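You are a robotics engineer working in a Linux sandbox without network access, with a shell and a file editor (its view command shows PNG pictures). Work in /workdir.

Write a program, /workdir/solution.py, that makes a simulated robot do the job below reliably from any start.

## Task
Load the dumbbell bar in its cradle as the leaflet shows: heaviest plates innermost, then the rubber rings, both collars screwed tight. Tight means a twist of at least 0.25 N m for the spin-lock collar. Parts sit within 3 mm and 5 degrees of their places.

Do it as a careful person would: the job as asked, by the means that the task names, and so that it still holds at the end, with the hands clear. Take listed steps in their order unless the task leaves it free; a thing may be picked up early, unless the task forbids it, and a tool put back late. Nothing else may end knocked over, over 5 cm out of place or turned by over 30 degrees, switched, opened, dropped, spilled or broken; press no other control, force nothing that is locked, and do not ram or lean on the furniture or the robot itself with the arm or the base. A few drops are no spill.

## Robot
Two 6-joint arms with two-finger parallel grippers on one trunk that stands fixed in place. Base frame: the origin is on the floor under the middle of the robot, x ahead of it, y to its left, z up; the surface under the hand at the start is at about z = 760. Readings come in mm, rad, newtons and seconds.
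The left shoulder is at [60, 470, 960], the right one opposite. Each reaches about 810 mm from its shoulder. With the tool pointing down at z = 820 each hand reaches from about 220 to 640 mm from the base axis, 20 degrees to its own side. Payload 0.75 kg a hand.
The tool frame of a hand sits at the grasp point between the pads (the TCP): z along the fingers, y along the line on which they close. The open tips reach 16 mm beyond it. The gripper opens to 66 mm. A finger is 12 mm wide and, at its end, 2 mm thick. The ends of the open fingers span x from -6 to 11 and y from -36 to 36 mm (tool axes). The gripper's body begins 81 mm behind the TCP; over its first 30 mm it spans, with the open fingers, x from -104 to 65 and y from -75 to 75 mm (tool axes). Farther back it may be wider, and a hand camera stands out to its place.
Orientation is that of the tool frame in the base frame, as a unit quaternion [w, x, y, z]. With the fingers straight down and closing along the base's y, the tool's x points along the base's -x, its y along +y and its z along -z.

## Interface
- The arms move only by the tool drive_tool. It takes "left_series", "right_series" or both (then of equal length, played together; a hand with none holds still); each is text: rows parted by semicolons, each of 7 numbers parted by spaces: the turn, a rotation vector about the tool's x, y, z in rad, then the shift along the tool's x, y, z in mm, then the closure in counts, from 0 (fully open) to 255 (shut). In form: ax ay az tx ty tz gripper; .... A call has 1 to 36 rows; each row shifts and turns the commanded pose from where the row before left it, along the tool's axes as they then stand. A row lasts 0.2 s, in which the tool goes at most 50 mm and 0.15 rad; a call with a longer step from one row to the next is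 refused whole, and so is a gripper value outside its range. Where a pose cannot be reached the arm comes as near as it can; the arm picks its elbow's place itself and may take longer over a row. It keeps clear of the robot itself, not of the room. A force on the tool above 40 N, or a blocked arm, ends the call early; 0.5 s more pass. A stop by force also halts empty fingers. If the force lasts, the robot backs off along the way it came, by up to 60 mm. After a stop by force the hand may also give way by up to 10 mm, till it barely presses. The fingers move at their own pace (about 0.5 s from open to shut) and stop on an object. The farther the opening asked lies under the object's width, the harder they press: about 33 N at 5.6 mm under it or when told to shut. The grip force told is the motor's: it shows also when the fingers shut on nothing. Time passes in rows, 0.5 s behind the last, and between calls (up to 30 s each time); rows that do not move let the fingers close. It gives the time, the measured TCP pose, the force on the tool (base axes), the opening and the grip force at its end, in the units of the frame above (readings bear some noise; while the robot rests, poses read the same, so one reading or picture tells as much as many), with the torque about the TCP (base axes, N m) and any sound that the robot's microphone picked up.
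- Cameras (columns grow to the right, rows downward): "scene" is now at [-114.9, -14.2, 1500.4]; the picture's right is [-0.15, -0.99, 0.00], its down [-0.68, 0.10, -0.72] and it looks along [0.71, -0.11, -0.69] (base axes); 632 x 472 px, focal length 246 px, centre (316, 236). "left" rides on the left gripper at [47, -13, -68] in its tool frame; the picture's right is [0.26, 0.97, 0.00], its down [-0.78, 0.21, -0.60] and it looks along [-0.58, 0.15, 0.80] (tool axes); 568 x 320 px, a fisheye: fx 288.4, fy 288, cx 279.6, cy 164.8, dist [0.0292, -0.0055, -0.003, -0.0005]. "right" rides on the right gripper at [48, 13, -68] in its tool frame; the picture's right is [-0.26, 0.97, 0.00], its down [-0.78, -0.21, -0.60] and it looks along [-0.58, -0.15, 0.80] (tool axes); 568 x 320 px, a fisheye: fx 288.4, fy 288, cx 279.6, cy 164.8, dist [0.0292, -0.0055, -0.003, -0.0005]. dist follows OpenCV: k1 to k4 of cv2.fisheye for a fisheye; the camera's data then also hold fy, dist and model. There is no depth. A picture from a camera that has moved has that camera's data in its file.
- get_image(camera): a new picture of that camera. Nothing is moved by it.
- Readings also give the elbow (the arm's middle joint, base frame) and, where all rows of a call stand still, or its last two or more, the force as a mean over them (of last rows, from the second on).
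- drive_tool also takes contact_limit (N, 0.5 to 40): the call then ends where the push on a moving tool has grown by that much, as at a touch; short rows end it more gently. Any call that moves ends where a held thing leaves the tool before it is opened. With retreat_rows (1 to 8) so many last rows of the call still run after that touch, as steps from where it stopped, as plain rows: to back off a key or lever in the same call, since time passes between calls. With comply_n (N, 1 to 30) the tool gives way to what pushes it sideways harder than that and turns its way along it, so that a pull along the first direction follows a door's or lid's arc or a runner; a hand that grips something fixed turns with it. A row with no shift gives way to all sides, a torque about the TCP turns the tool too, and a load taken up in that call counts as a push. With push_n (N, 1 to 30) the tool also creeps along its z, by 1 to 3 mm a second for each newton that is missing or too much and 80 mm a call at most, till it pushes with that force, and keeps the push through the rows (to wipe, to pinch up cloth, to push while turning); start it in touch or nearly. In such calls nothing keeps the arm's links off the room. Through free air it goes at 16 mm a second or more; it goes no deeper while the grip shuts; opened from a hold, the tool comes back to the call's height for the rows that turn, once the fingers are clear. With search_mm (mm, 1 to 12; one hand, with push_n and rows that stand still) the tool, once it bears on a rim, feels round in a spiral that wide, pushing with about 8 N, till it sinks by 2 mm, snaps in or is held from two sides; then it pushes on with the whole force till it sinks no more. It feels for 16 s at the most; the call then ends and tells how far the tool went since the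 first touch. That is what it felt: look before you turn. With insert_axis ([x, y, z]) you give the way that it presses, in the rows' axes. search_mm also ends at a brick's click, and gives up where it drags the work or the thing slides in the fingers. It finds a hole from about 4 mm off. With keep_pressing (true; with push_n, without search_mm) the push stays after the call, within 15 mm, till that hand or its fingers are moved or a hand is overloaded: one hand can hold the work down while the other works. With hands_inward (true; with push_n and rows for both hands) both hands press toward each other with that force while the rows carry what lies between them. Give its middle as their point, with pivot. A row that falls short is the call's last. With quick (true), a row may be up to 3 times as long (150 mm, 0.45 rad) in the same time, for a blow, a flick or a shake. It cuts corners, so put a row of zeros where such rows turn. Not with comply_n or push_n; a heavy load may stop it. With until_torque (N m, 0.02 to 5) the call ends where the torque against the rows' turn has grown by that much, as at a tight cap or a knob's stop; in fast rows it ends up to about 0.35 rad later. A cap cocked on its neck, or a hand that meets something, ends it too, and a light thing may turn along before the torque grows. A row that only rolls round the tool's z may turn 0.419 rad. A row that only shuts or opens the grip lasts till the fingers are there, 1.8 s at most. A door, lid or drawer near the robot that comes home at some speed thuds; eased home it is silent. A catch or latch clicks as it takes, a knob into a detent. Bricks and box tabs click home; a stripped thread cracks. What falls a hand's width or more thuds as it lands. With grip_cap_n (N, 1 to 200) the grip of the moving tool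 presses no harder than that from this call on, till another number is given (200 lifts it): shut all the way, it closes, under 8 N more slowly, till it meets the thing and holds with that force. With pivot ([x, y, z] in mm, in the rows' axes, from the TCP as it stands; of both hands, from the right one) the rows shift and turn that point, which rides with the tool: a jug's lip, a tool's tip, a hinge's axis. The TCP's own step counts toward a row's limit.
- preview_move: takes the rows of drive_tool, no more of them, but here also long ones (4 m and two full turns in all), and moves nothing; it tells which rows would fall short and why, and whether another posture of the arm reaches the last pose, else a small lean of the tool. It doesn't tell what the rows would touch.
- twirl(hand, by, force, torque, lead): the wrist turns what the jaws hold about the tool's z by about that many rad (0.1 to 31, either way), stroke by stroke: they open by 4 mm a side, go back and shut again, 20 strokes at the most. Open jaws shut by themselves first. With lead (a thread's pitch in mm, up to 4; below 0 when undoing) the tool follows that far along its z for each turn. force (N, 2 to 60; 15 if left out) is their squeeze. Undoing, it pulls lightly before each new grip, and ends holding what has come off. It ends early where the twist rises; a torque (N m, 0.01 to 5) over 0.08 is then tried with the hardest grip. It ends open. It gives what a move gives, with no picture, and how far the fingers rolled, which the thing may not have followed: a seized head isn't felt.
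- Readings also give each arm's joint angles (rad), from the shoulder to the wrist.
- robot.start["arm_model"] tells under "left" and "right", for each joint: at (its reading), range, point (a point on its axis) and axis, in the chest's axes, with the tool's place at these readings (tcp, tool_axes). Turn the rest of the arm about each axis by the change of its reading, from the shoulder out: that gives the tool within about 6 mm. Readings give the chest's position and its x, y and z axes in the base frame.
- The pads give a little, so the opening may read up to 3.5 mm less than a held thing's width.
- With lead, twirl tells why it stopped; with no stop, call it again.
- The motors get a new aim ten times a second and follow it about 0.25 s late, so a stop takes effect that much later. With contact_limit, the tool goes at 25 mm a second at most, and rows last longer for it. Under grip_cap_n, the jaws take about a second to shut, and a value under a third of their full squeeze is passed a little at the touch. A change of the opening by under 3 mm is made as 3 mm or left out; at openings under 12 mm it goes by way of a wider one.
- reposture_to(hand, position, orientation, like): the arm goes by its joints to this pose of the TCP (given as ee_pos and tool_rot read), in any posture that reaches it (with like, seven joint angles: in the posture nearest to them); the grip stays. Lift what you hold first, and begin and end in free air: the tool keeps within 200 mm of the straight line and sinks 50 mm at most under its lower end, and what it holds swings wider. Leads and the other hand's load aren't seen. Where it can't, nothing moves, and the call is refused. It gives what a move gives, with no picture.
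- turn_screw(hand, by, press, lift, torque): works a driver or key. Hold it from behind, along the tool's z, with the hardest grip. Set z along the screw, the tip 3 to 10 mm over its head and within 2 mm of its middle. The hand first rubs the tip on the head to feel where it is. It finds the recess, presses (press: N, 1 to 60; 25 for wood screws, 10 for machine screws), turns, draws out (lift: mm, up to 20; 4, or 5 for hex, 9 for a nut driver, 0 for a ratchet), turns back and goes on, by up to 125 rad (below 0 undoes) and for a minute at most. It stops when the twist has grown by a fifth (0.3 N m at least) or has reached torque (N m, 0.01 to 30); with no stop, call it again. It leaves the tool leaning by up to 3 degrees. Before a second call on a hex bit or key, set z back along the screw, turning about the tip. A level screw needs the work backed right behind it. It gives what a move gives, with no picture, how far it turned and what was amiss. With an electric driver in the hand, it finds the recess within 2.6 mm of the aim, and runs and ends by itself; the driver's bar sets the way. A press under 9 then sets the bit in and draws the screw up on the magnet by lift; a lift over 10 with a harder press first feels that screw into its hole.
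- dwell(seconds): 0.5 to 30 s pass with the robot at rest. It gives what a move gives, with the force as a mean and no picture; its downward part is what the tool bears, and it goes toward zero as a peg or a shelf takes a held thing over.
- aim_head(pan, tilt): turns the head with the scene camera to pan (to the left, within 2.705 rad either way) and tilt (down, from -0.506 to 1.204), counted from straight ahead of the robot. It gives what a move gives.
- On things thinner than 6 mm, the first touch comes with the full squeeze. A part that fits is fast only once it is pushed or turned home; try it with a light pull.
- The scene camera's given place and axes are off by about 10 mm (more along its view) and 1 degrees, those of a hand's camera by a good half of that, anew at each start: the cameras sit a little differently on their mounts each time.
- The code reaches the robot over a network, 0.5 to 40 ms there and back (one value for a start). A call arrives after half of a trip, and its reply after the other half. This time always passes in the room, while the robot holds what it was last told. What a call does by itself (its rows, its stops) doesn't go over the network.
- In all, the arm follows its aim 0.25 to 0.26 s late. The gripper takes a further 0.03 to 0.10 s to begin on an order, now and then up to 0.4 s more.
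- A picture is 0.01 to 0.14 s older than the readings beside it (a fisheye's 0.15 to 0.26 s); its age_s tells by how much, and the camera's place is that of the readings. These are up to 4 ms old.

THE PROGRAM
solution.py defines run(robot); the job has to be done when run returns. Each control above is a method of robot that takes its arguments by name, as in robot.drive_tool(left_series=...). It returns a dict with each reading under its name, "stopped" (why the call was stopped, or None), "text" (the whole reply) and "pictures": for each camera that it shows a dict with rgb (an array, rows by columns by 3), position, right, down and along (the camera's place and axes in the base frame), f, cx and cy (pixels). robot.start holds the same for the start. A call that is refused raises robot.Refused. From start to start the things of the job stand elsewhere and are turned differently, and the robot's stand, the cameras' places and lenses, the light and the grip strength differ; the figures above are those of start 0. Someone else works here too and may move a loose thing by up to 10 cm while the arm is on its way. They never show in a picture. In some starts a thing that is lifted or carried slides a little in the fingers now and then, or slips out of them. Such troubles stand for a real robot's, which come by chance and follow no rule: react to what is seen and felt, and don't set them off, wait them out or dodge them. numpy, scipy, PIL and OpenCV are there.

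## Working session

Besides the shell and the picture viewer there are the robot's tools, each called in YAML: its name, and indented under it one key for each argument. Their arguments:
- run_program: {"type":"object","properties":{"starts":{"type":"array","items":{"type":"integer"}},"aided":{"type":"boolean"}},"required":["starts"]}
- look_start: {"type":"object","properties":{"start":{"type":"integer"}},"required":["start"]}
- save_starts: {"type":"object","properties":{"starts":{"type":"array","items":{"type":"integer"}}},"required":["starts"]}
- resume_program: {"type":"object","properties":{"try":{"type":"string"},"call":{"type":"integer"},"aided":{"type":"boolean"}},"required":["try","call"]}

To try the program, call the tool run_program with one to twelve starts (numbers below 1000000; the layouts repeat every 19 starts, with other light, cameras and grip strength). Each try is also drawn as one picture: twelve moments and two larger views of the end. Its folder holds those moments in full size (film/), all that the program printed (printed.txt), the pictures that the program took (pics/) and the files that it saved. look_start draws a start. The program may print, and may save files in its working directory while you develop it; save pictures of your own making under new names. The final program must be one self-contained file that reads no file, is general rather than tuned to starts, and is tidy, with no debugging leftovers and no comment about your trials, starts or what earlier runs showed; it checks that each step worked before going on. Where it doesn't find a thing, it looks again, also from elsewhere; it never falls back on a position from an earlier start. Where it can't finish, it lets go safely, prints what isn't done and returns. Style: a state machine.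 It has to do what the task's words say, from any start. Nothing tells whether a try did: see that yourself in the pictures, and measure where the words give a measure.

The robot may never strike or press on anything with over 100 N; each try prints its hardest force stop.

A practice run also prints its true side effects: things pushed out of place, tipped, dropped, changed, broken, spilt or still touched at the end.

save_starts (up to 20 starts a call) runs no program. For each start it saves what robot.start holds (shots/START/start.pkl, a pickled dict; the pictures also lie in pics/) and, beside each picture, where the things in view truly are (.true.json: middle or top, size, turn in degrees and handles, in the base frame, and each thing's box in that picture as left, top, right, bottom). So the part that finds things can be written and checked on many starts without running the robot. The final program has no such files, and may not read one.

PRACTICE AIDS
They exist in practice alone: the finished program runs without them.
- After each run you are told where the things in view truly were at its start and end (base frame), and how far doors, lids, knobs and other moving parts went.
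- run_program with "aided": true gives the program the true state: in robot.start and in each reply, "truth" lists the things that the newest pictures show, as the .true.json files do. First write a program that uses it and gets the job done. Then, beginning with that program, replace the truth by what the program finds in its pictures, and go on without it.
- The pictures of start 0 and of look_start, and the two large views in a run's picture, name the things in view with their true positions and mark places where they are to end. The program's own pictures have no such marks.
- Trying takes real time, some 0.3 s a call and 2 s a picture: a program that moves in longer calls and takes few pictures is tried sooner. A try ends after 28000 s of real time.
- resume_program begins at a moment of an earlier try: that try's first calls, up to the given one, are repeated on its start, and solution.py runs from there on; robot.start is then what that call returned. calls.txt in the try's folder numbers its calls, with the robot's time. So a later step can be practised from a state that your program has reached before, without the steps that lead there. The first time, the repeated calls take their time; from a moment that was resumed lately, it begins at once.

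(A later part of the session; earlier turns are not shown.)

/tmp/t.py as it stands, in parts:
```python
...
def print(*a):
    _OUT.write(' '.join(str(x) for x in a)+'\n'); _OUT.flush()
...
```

View /workdir/view/b.png

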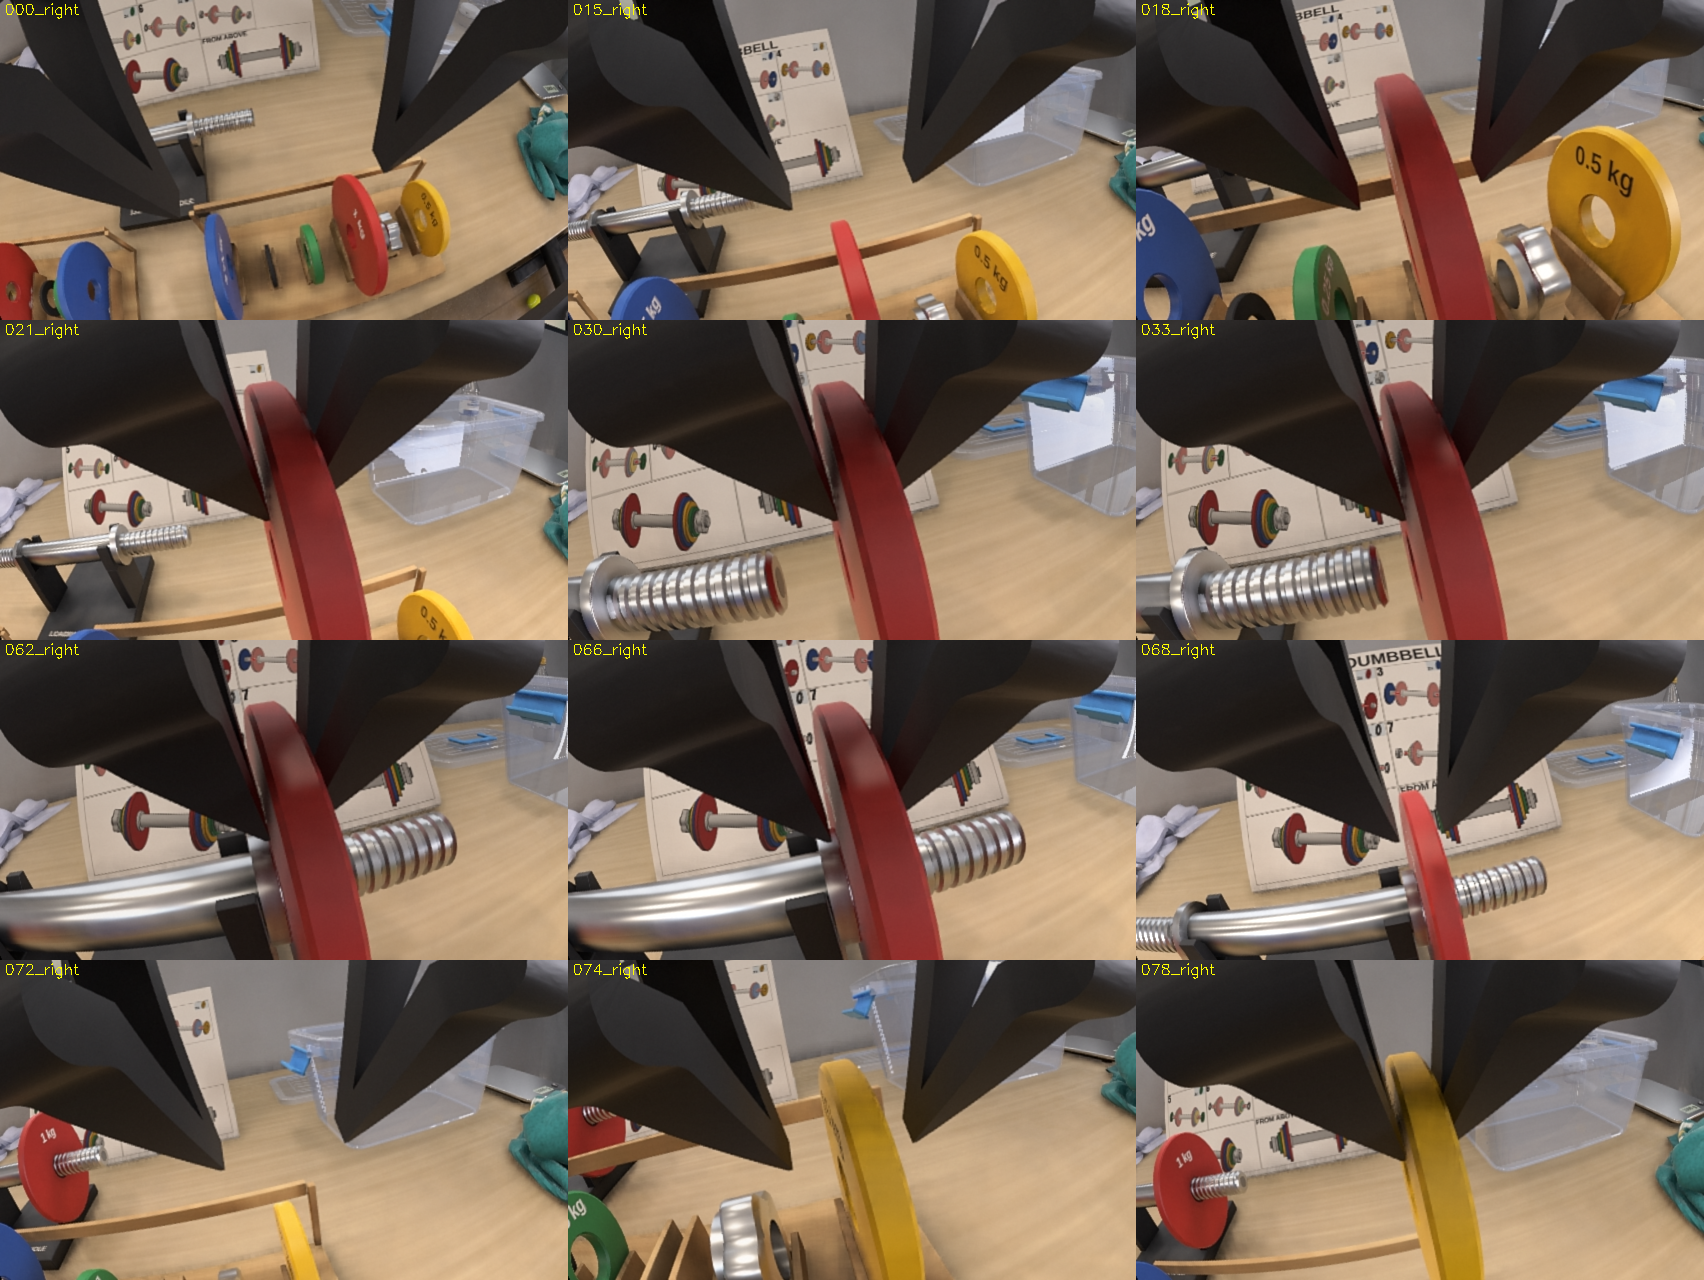

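View /workdir/view/c.png

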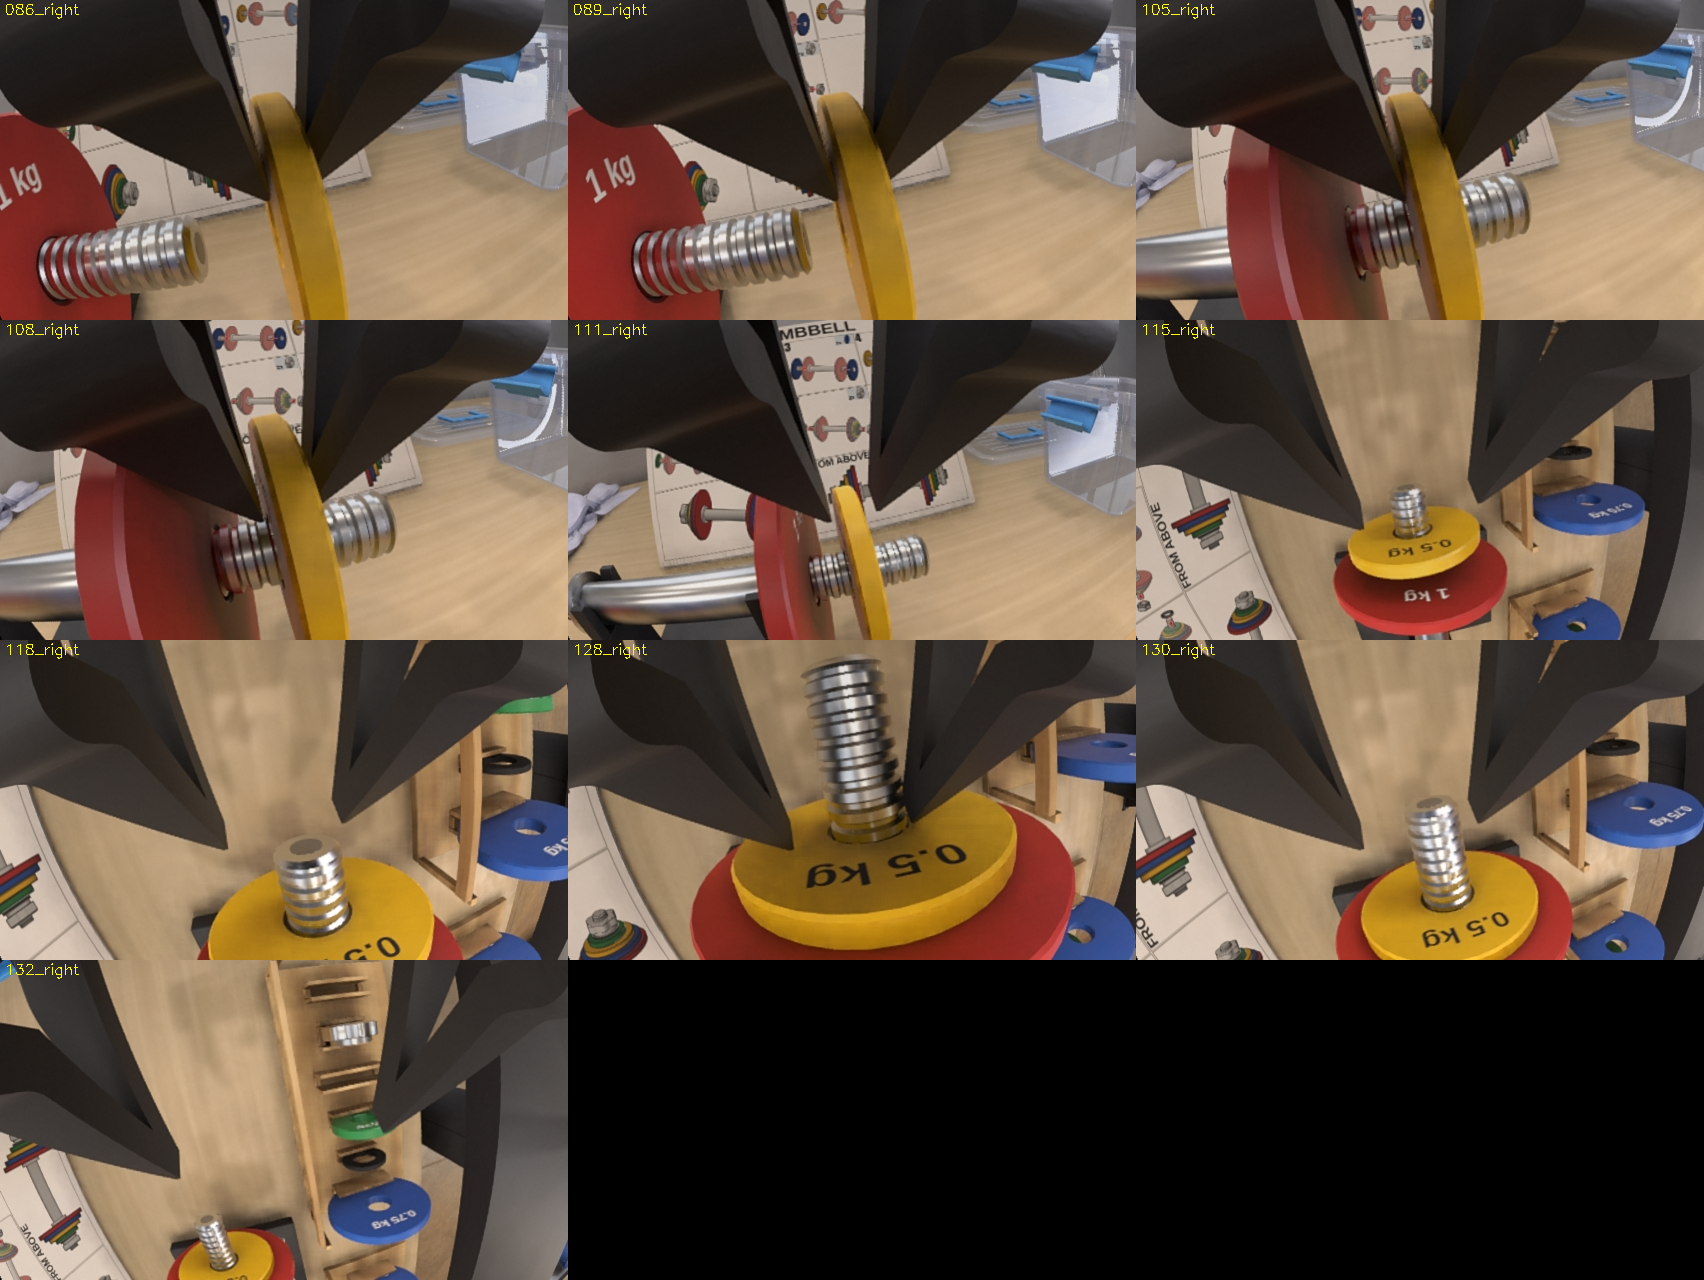

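View /workdir/view/a.png

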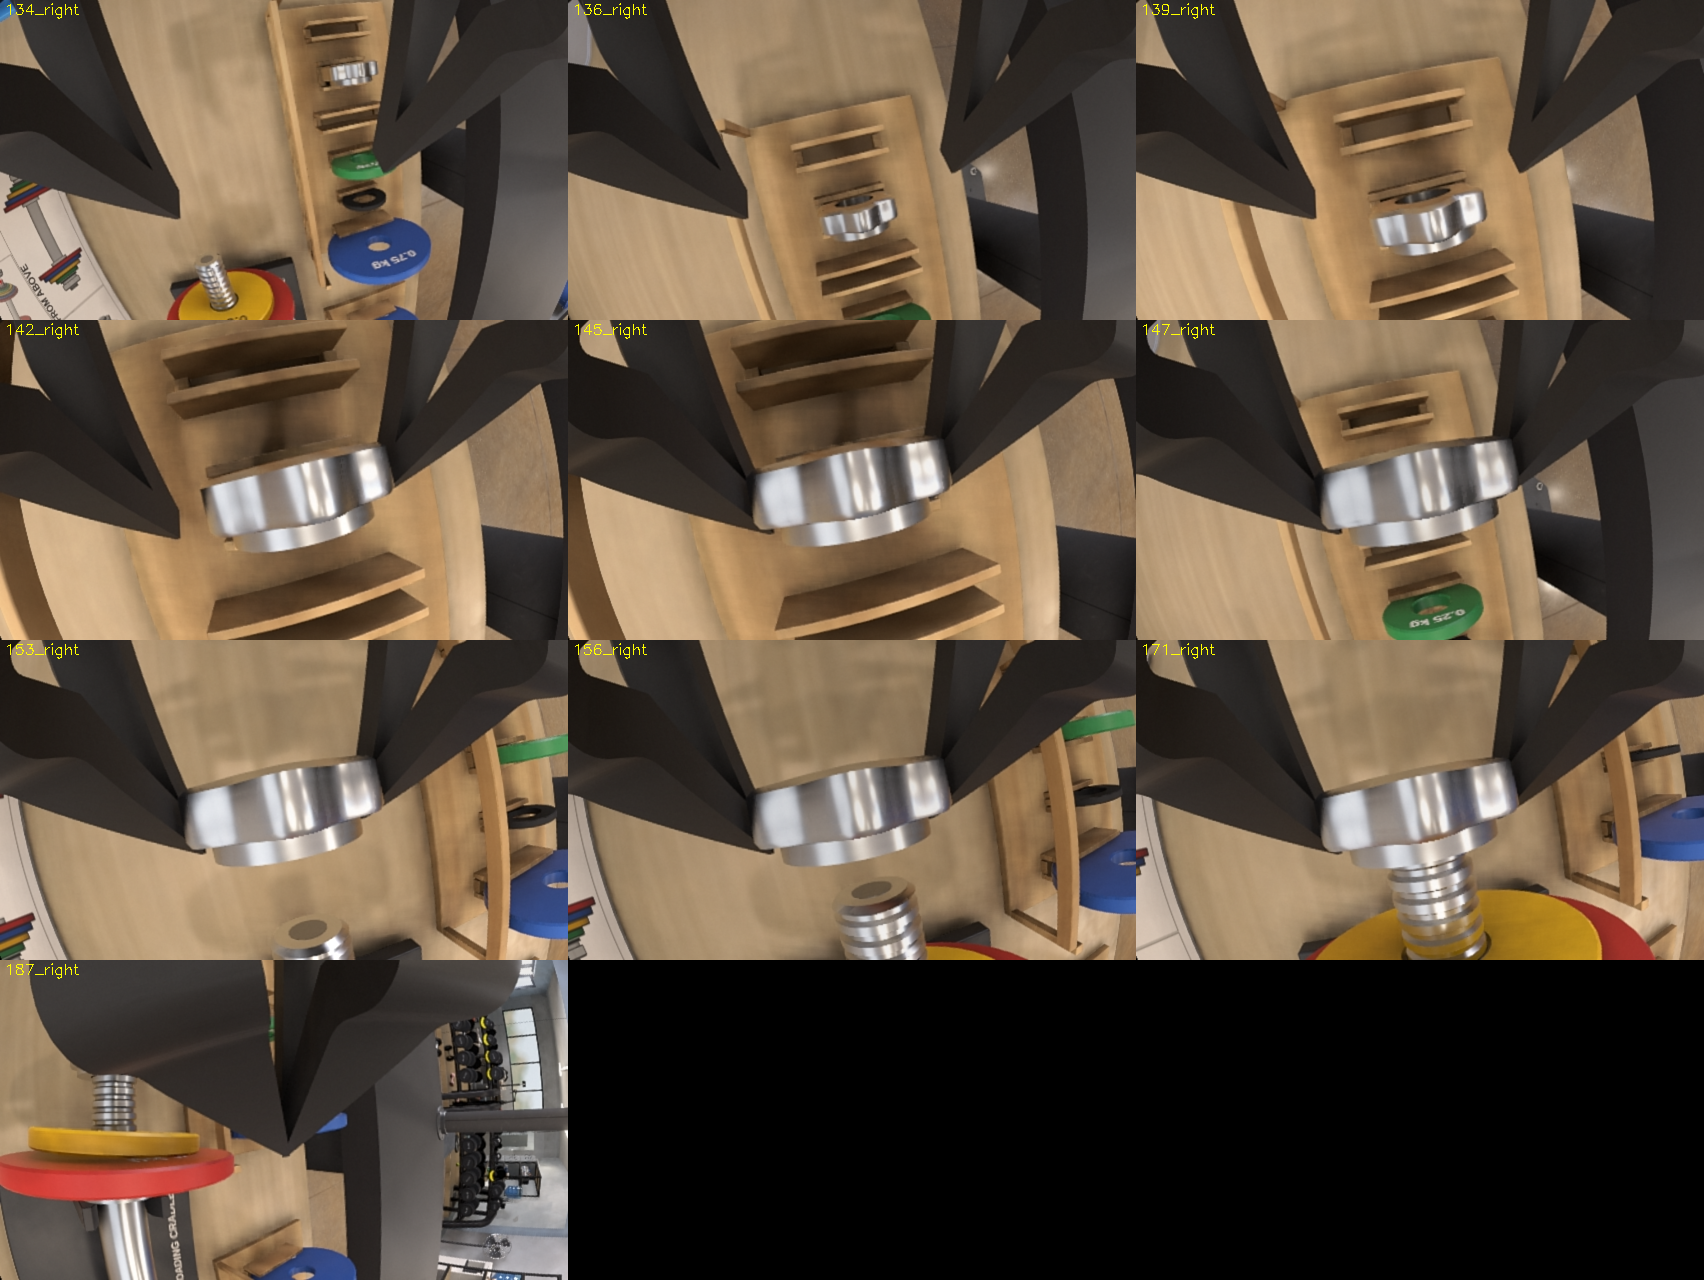

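```bash
cd /workdir; cat dev/e8.py; cut -c1-230 runs/010_start11/out.txt | tail -45; cat layouts.txt | head -30
```

```text
def run(robot):
    d=Dev(robot); h='right'; K=kins(robot.start); k=K[h]
    try:
      for D,dz in ((128,44),):
        R=pitch(45)
        C=np.array(near(robot.start,'change plate',D,-1,170)['centre'])
        sync(d,h,[330,-250,1050],pitch(30))
        d.move(h,C+[-30,0,130],R,hold=2,grip=110)
        goto(d,h,C+[-10,0,dz],R,n=1,step=12)
        d.move(h,d.cmd[h][0],R,grip=255,hold=4)
        d.move(h,d.cmd[h][0]+[8,4,130],R,step=15,hold=3); print(jerr(d,K,h))
        for P in ([400,-100,990],[465,-120,985],[465,-60,975],[465,-20,960]):
            d.move(h,P,R,step=10,hold=2); print('e',jerr(d,K,h),'q',d.last[h+'_joint angles'])
            q=qcmd(d,k,h); q0=q.copy()
            for i in range(7):
                q[1]-=0.015; r=jstep(d,k,h,q,hold=2); print('  up',jerr(d,K,h),d.last[h+'_joint angles'][1],d.last[h+'_mean force'] if h+'_mean force' in d.last else '',r['stopped'] or '')
                if r['stopped'] or d.last[h+'_joint angles'][1]<q0[1]-0.02: break
            if not r['stopped']: jstep(d,k,h,q0,hold=2)
    finally: d.save()
move           t=4.3 r p=[272.6 -57.3 956.3] dp=[-2.4 -4.3 -6.7] dr=[-1.02  0.44  0.07] F=[0.0, -7.0, -0.8] M=[0.14, 0.1, 0.14] w=37.9 gf=0.1 stop=None
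move           t=7.7 r p=[294.5 -48.4 881.7] dp=[-2.9  0.3 -2. ] dr=[ 1.09  0.18 -0.54] F=[0.0, -3.5, 1.5] M=[0.49, -0.03, 0.12] w=10.4 gf=28.2 stop=None
move           t=10.6 r p=[299.9 -48.1 978. ] dp=[ -5.5  -3.4 -35.7] dr=[-3.81  2.14 -0.09] F=[1.0, 1.5, -14.8] M=[0.17, 0.01, 0.15] w=9.9 gf=28.4 stop=None
[ -3.7 -49.3 -31.6 -19.5   5.8  -5.1]
move           t=13.9 r p=[ 396.7 -102.5  958.9] dp=[ -3.3  -2.5 -31.1] dr=[-2.52  2.91 -0.8 ] F=[3.9, 9.7, -10.7] M=[-0.09, 0.15, -0.18] w=9.9 gf=27.6 stop=None
e [  2.  -51.   -9.7 -26.5  -3.1   0.1] q [1.075, 0.321, 0.0, 1.656, -0.819, 0.986, 1.478]
  up [  2.  -57.2 -11.8 -22.6  -3.5   0.5] 0.312 [5.14, 9.96, -11.76] 
  up [  2.2 -54.2 -13.3 -22.2  -2.3   1.4] 0.295 [5.39, 10.45, -11.53] 
  up [  1.9 -55.6 -14.9 -20.9   1.4  -1.1] 0.281 [5.26, 9.88, -11.07] 
  up [  2.9 -53.3 -16.9 -20.    3.6   4. ] 0.265 [5.12, 10.27, -11.17] 
  up [  5.  -54.1 -16.8 -20.7   5.1   0.1] 0.251 [4.64, 9.24, -11.62] 
move           t=23.1 r p=[ 458.6 -128.2  962. ] dp=[ -6.4  -8.2 -23. ] dr=[-1.8   2.55 -0.75] F=[-5.1, -8.6, -9.2] M=[-0.13, 0.02, -0.1] w=9.9 gf=27.6 stop=None
e [  2.7 -15.2 -36.7 -16.8  -2.8  -3.5] q [0.922, 0.349, 0.0, 1.606, -0.799, 0.888, 1.349]
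  up [  3.5 -30.1 -30.4 -19.8  -1.5  -1.6] 0.349 [-2.21, -3.05, -10.52] 
  up [  3.5 -45.3 -27.7 -23.9  -2.6  -0.2] 0.349 [-1.68, -2.31, -12.92] 
  up [  2.9 -59.7 -24.9 -24.   -3.2   0.6] 0.349 [2.9, 3.47, -13.75] 
  up [  3.  -57.  -26.2 -17.3  -1.8  -2.8] 0.332 [3.36, 3.89, -14.04] 
  up [  3.6 -58.5 -25.4 -22.4  -2.8   1.5] 0.318 [2.63, 3.6, -14.61] 
  up [  2.  -59.8 -24.  -19.7  -4.3  -0.5] 0.304 [2.74, 4.3, -13.69] 
move           t=33.5 r p=[460.1 -64.4 950.2] dp=[ -4.9  -4.4 -24.8] dr=[-1.61  2.44 -0.3 ] F=[-6.0, -10.2, -10.8] M=[0.08, -0.03, 0.14] w=9.9 gf=28.0 stop=None
e [  1.7 -22.6 -27.6 -20.2   4.2  -0.8] q [0.998, 0.529, 0.0, 1.351, -0.775, 0.984, 1.346]
  up [  0.6 -38.3 -23.5 -23.6   0.2   6.7] 0.529 [-4.02, -5.71, -11.64] 
  up [  1.4 -52.3 -21.8 -22.6  -1.8   0. ] 0.529 [0.5, 0.74, -12.25] 
  up [  0.5 -67.2 -18.2 -22.7   1.   -0.6] 0.529 [4.28, 6.16, -13.56] 
  up [  0.3 -82.5 -16.4 -23.   -1.4   2.9] 0.527 [6.67, 9.63, -16.08] 
  up [  0.8 -95.2 -19.  -20.9   0.   -2.6] 0.527 [9.27, 14.5, -16.49] 
  up [   1.1 -108.6  -20.9  -19.3    3.4   -2.2] 0.527 [12.85, 20.06, -18.5] 
  up [   0.7 -124.3  -18.6  -21.7   -0.4    0.5] 0.525 [16.27, 25.47, -19.37] 
move           t=44.7 r p=[460.4 -25.8 934. ] dp=[ -4.6  -5.8 -26. ] dr=[-1.76  2.29 -0.23] F=[-6.1, -11.8, -10.2] M=[0.07, -0.04, 0.14] w=9.9 gf=27.8 stop=None
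e [  2.7 -19.  -36.5 -16.4   8.4  -4.4] q [1.038, 0.667, 0.0, 1.169, -0.763, 1.044, 1.337]
  up [  2.2 -35.9 -22.7 -16.3   1.2   4. ] 0.667 [-5.28, -9.25, -11.16] 
  up [  2.8 -50.4 -18.2 -21.4  -2.6  -0.7] 0.667 [0.6, 0.54, -11.27] 
  up [  2.9 -65.5 -16.3 -22.1  -3.9   0.7] 0.667 [1.71, 2.61, -13.16] 
  up [  2.3 -80.2 -14.4 -23.   -5.1   3.9] 0.665 [6.79, 11.98, -14.33] 
  up [  2.3 -94.  -15.3 -23.5  -4.    8.1] 0.665 [7.2, 13.43, -16.31] 
  up [   2.5 -107.8  -16.4  -24.1   -2.1    7.9] 0.665 [12.47, 21.41, -17.19] 
  up [   2.2 -122.7  -14.9  -23.8   -6.7    5.5] 0.663 [11.97, 20.4, -19.72] 
== 0 L [309.9, 170.0, 1119.7] R [329.9, -124.9, 1054.3] [-0.152, 0.763] [-114.9  -14.2 1500.4] 245.5 288.4
    change plate [348.0, 327.0, 815.0] [93.0, 93.0, 10.0] 88.0 90
    spin-lock co [348.0, 281.0, 796.0] [55.0, 51.0, 20.0] -89.0 90
    change plate [348.0, 235.0, 833.0] [128.0, 128.0, 10.0] 87.0 90
    rubber ring  [349.0, 189.0, 794.0] [49.0, 49.0, 5.0] 88.0 90
    change plate [349.0, 143.0, 803.0] [68.0, 68.0, 10.0] 88.0 90
    change plate [349.0, 97.0, 825.0] [113.0, 113.0, 10.0] 87.0 90
    change plate [355.0, -65.0, 825.0] [113.0, 113.0, 10.0] 172.0 90
    rubber ring  [355.0, -111.0, 794.0] [49.0, 49.0, 5.0] 172.0 90
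    change plate [355.0, -157.0, 803.0] [68.0, 68.0, 10.0] 172.0 90
    change plate [355.0, -203.0, 833.0] [128.0, 128.0, 10.0] 170.0 90
    spin-lock co [355.0, -249.0, 796.0] [55.0, 51.0, 20.0] -91.0 90
    change plate [355.0, -295.0, 815.0] [93.0, 93.0, 10.0] 172.0 90
    plate holder [352.0, 212.0, 797.0] [290.0, 141.0, 75.0] -90.0 0
    plate holder [358.0, -180.0, 797.0] [290.0, 141.0, 75.0] -90.0 0
    dumbbell bar [525.0, 20.0, 850.0] [296.0, 43.0, 43.0] -90.0 0
    loading crad [525.0, 20.0, 812.0] [132.0, 160.0, 104.0] -90.0 0
== 1 L [343.1, 238.0, 1090.5] R [279.8, -68.8, 1054.2] [-0.068, 1.038] [-132.4   -5.1 1477. ] 248.7 288.4
    change plate [300.0, 384.0, 815.0] [93.0, 93.0, 10.0] 86.0 90
    spin-lock co [298.0, 338.0, 796.0] [55.0, 51.0, 20.0] -92.0 90
    change plate [296.0, 292.0, 833.0] [128.0, 128.0, 10.0] 86.0 90
    rubber ring  [294.0, 246.0, 794.0] [49.0, 49.0, 5.0] 86.0 90
    change plate [293.0, 200.0, 803.0] [68.0, 68.0, 10.0] 86.0 90
    change plate [291.0, 154.0, 825.0] [113.0, 113.0, 10.0] 86.0 90
    change plate [305.0, -15.0, 825.0] [113.0, 113.0, 10.0] 172.0 90
    rubber ring  [305.0, -61.0, 794.0] [49.0, 49.0, 5.0] 172.0 90
    change plate [305.0, -107.0, 803.0] [68.0, 68.0, 10.0] 172.0 90
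    change plate [305.0, -153.0, 833.0] [128.0, 128.0, 10.0] 170.0 90
    spin-lock co [305.0, -199.0, 796.0] [55.0, 51.0, 20.0] -91.0 90
    change plate [305.0, -245.0, 815.0] [93.0, 93.0, 10.0] 172.0 90
```

```bash
cd /workdir; cat dev/mk.sh; python - <<'E'
import pickle,numpy as np
s=pickle.load(open('shots/0/start.pkl','rb'))
print({k:(v if k not in('pictures','text') else '...') for k,v in s.items()})
print({k:v for k,v in s['pictures']['left'].items() if k!='rgb'})
L=pickle.load(open('runs/009_start0/log.pkl','rb'))
print(L[5][1]['text']); print({k:v for k,v in L[5][1].items() if k not in('text','truth','pictures')})
E
ls runs/009_start0; head -20 runs/009_start0/calls.txt | cut -c1-200
```

```text
#!/bin/bash
cd /workdir/dev; cat "$@" > ../solution.py; python3 -m py_compile ../solution.py
{'stopped': None, 'text': '...', 'time_s': 0.0, 'left_ee_pos': [309.9, 170.0, 1119.7], 'left_tool_rot': [-0.005, 0.001, 1.0, 0.005], 'left_ft_force': [-0.3, -0.1, 0.0], 'left_moment': [-0.01, 0.0, 0.0], 'left_grip_width': 65.9, 'left_gripper_force': 0.1, 'left_joint angles': [0.874, 0.143, 0.0, 1.19, 0.002, 1.824, 0.873], 'left_elbow': [124.9, 392.1, 1247.9], 'right_ee_pos': [329.9, -124.9, 1054.3], 'right_tool_rot': [-0.003, -0.002, 1.0, -0.007], 'right_ft_force': [0.4, -0.3, 0.6], 'right_moment': [0.01, -0.01, 0.01], 'right_grip_width': 65.9, 'right_gripper_force': 0.0, 'right_joint angles': [0.908, 0.288, 0.0, 1.206, -0.002, 1.663, 0.904], 'right_elbow': [147.1, -358.0, 1230.9], 'chest position': [0.1, 0.1, 960.0], 'chest axes': [[1.0, 0.0, 0.0], [0.0, 1.0, 0.0], [0.0, 0.0, 1.0]], 'head pan, tilt': [-0.152, 0.763], 'pictures': '...', 'arm_model': {'left': {'at': [0.87493, 0.14277, 0.00017, 1.18979, 0.00227, 1.82439, 0.87284], 'range': [[-3.05433, 3.05433], [-1.81514, 1.22173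], [0.0, 0.0], [0.03491, 3.10669], [-3.05433, 3.05433], [-1.8326, 2.19911], [-3.05433, 3.05433]], 'point': [[60.0, 470.0, -48.0], [60.0, 470.0, 0.0], [60.0, 470.0, 0.0], [125.2, 392.0, 288.5], [249.8, 242.8, 335.7], [312.1, 168.2, 359.3], [310.9, 169.3, 254.5]], 'axis': [[0.0, 0.0, -1.0], [0.7675, 0.6411, 0.0], [0.0, 0.0, 0.0], [0.7675, 0.6411, 0.0], [-0.623, 0.7458, -0.236], [0.7678, 0.6407, -0.0021], [0.0115, -0.0105, 0.9999]], 'slides': [False, False, False, False, False, False, False], 'tcp': [309.8, 170.3, 159.5], 'tool_axes': [[-0.9999, 0.0017, 0.0108], [0.0019, 0.9999, 0.0105], [-0.0107, 0.0105, -0.9999]]}, 'right': {'at': [0.90809, 0.28728, 0.0, 1.20655, -0.00227, 1.66382, 0.90443], 'range': [[-3.05433, 3.05433], [-1.81514, 1.22173], [0.0, 0.0], [0.03491, 3.10669], [-3.05433, 3.05433], [-1.8326, 2.19911], [-3.05433, 3.05433]], 'point': [[60.0, -470.0, -48.1], [60.0, -470.0, 0.0], [60.0, -470.0, 0.0], [147.4, -358.0, 270.8], [270.1, -200.8, 286.2], [331.4, -122.2, 293.9], [330.6, -123.6, 189.2]], 'axis': [[0.0, 0.0, 1.0], [-0.7884, 0.6152, 0.0], [0.0, 0.0, 0.0], [-0.7884, 0.6152, 0.0], [0.6134, 0.786, 0.077], [-0.7883, 0.6153, -0.0023], [-0.008, -0.014, -0.9999]], 'slides': [False, False, False, False, False, False, False], 'tcp': [329.9, -125.0, 94.2], 'tool_axes': [[-1.0, -0.0028, 0.0073], [-0.0029, 0.9999, -0.014], [-0.0072, -0.014, -0.9999]]}}}
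{'position': array([ 263. ,  156.2, 1187.9]), 'right': array([-0.254 ,  0.9672,  0.0128]), 'down': array([0.7825, 0.1977, 0.5904]), 'along': array([ 0.5685,  0.16  , -0.807 ]), 'f': 288.4, 'cx': 279.6, 'cy': 164.8, 'fy': 288.0, 'dist': array([ 0.0292, -0.0055, -0.003 , -0.0005]), 'model': 'fisheye', 'age_s': 0.218}
time_s: 111.6
left_ee_pos: [310.1, 170.1, 1119.9]
left_tool_rot: [-0.006, 0.0, 1.0, 0.004]
left_ft_force: [0.8, 0.1, -0.3]
left_moment: [0.02, -0.01, 0.01]
left_grip_width: 65.9
left_gripper_force: 0.0
left_joint angles: [0.873, 0.143, 0.0, 1.189, 0.005, 1.824, 0.874]
left_elbow: [124.9, 392.1, 1247.9]
right_ee_pos: [349.9, -267.8, 812.6]
right_tool_rot: [-0.217, 0.677, 0.672, 0.207]
right_ft_force: [-3.2, -1.3, 3.1]
right_moment: [0.05, 0.09, 0.14]
right_grip_width: 65.9
right_gripper_force: 0.1
right_joint angles: [0.291, 0.295, 0.0, 2.281, 1.059, 0.684, 0.981]
right_elbow: [198.0, -429.0, 1230.0]
right joints allow a turn about the tool's z of: [2.094, -4.014]
chest position: [0.1, 0.1, 960.0]
chest axes: [[1.0, 0.0, 0.0], [0.0, 1.0, 0.0], [0.0, 0.0, 1.0]]
head pan, tilt: [-0.152, 0.763]
{'stopped': None, 'time_s': 111.6, 'left_ee_pos': [310.1, 170.1, 1119.9], 'left_tool_rot': [-0.006, 0.0, 1.0, 0.004], 'left_ft_force': [0.8, 0.1, -0.3], 'left_moment': [0.02, -0.01, 0.01], 'left_grip_width': 65.9, 'left_gripper_force': 0.0, 'left_joint angles': [0.873, 0.143, 0.0, 1.189, 0.005, 1.824, 0.874], 'left_elbow': [124.9, 392.1, 1247.9], 'right_ee_pos': [349.9, -267.8, 812.6], 'right_tool_rot': [-0.217, 0.677, 0.672, 0.207], 'right_ft_force': [-3.2, -1.3, 3.1], 'right_moment': [0.05, 0.09, 0.14], 'right_grip_width': 65.9, 'right_gripper_force': 0.1, 'right_joint angles': [0.291, 0.295, 0.0, 2.281, 1.059, 0.684, 0.981], 'right_elbow': [198.0, -429.0, 1230.0], "right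 joints allow a turn about the tool's z of": [2.094, -4.014], 'chest position': [0.1, 0.1, 960.0], 'chest axes': [[1.0, 0.0, 0.0], [0.0, 1.0, 0.0], [0.0, 0.0, 1.0]], 'head pan, tilt': [-0.152, 0.763]}
calls.txt
film
film.png
log.pkl
out.txt
pics
printed.txt
solution.py
1 1.7 s reposture_to
2 2.8 s drive_tool
3 3.9 s drive_tool
4 5.1 s drive_tool
5 6.3 s drive_tool
6 7.4 s drive_tool
7 8.5 s drive_tool
8 9.8 s drive_tool
9 10.9 s drive_tool
10 12.1 s drive_tool
11 12.8 s reposture_to
12 14.5 s drive_tool
13 14.5 s get_image
14 16.6 s drive_tool
15 16.7 s get_image
16 18.2 s drive_tool
17 21.1 s drive_tool
18 21.1 s get_image
19 22.9 s drive_tool
20 22.9 s get_image
```

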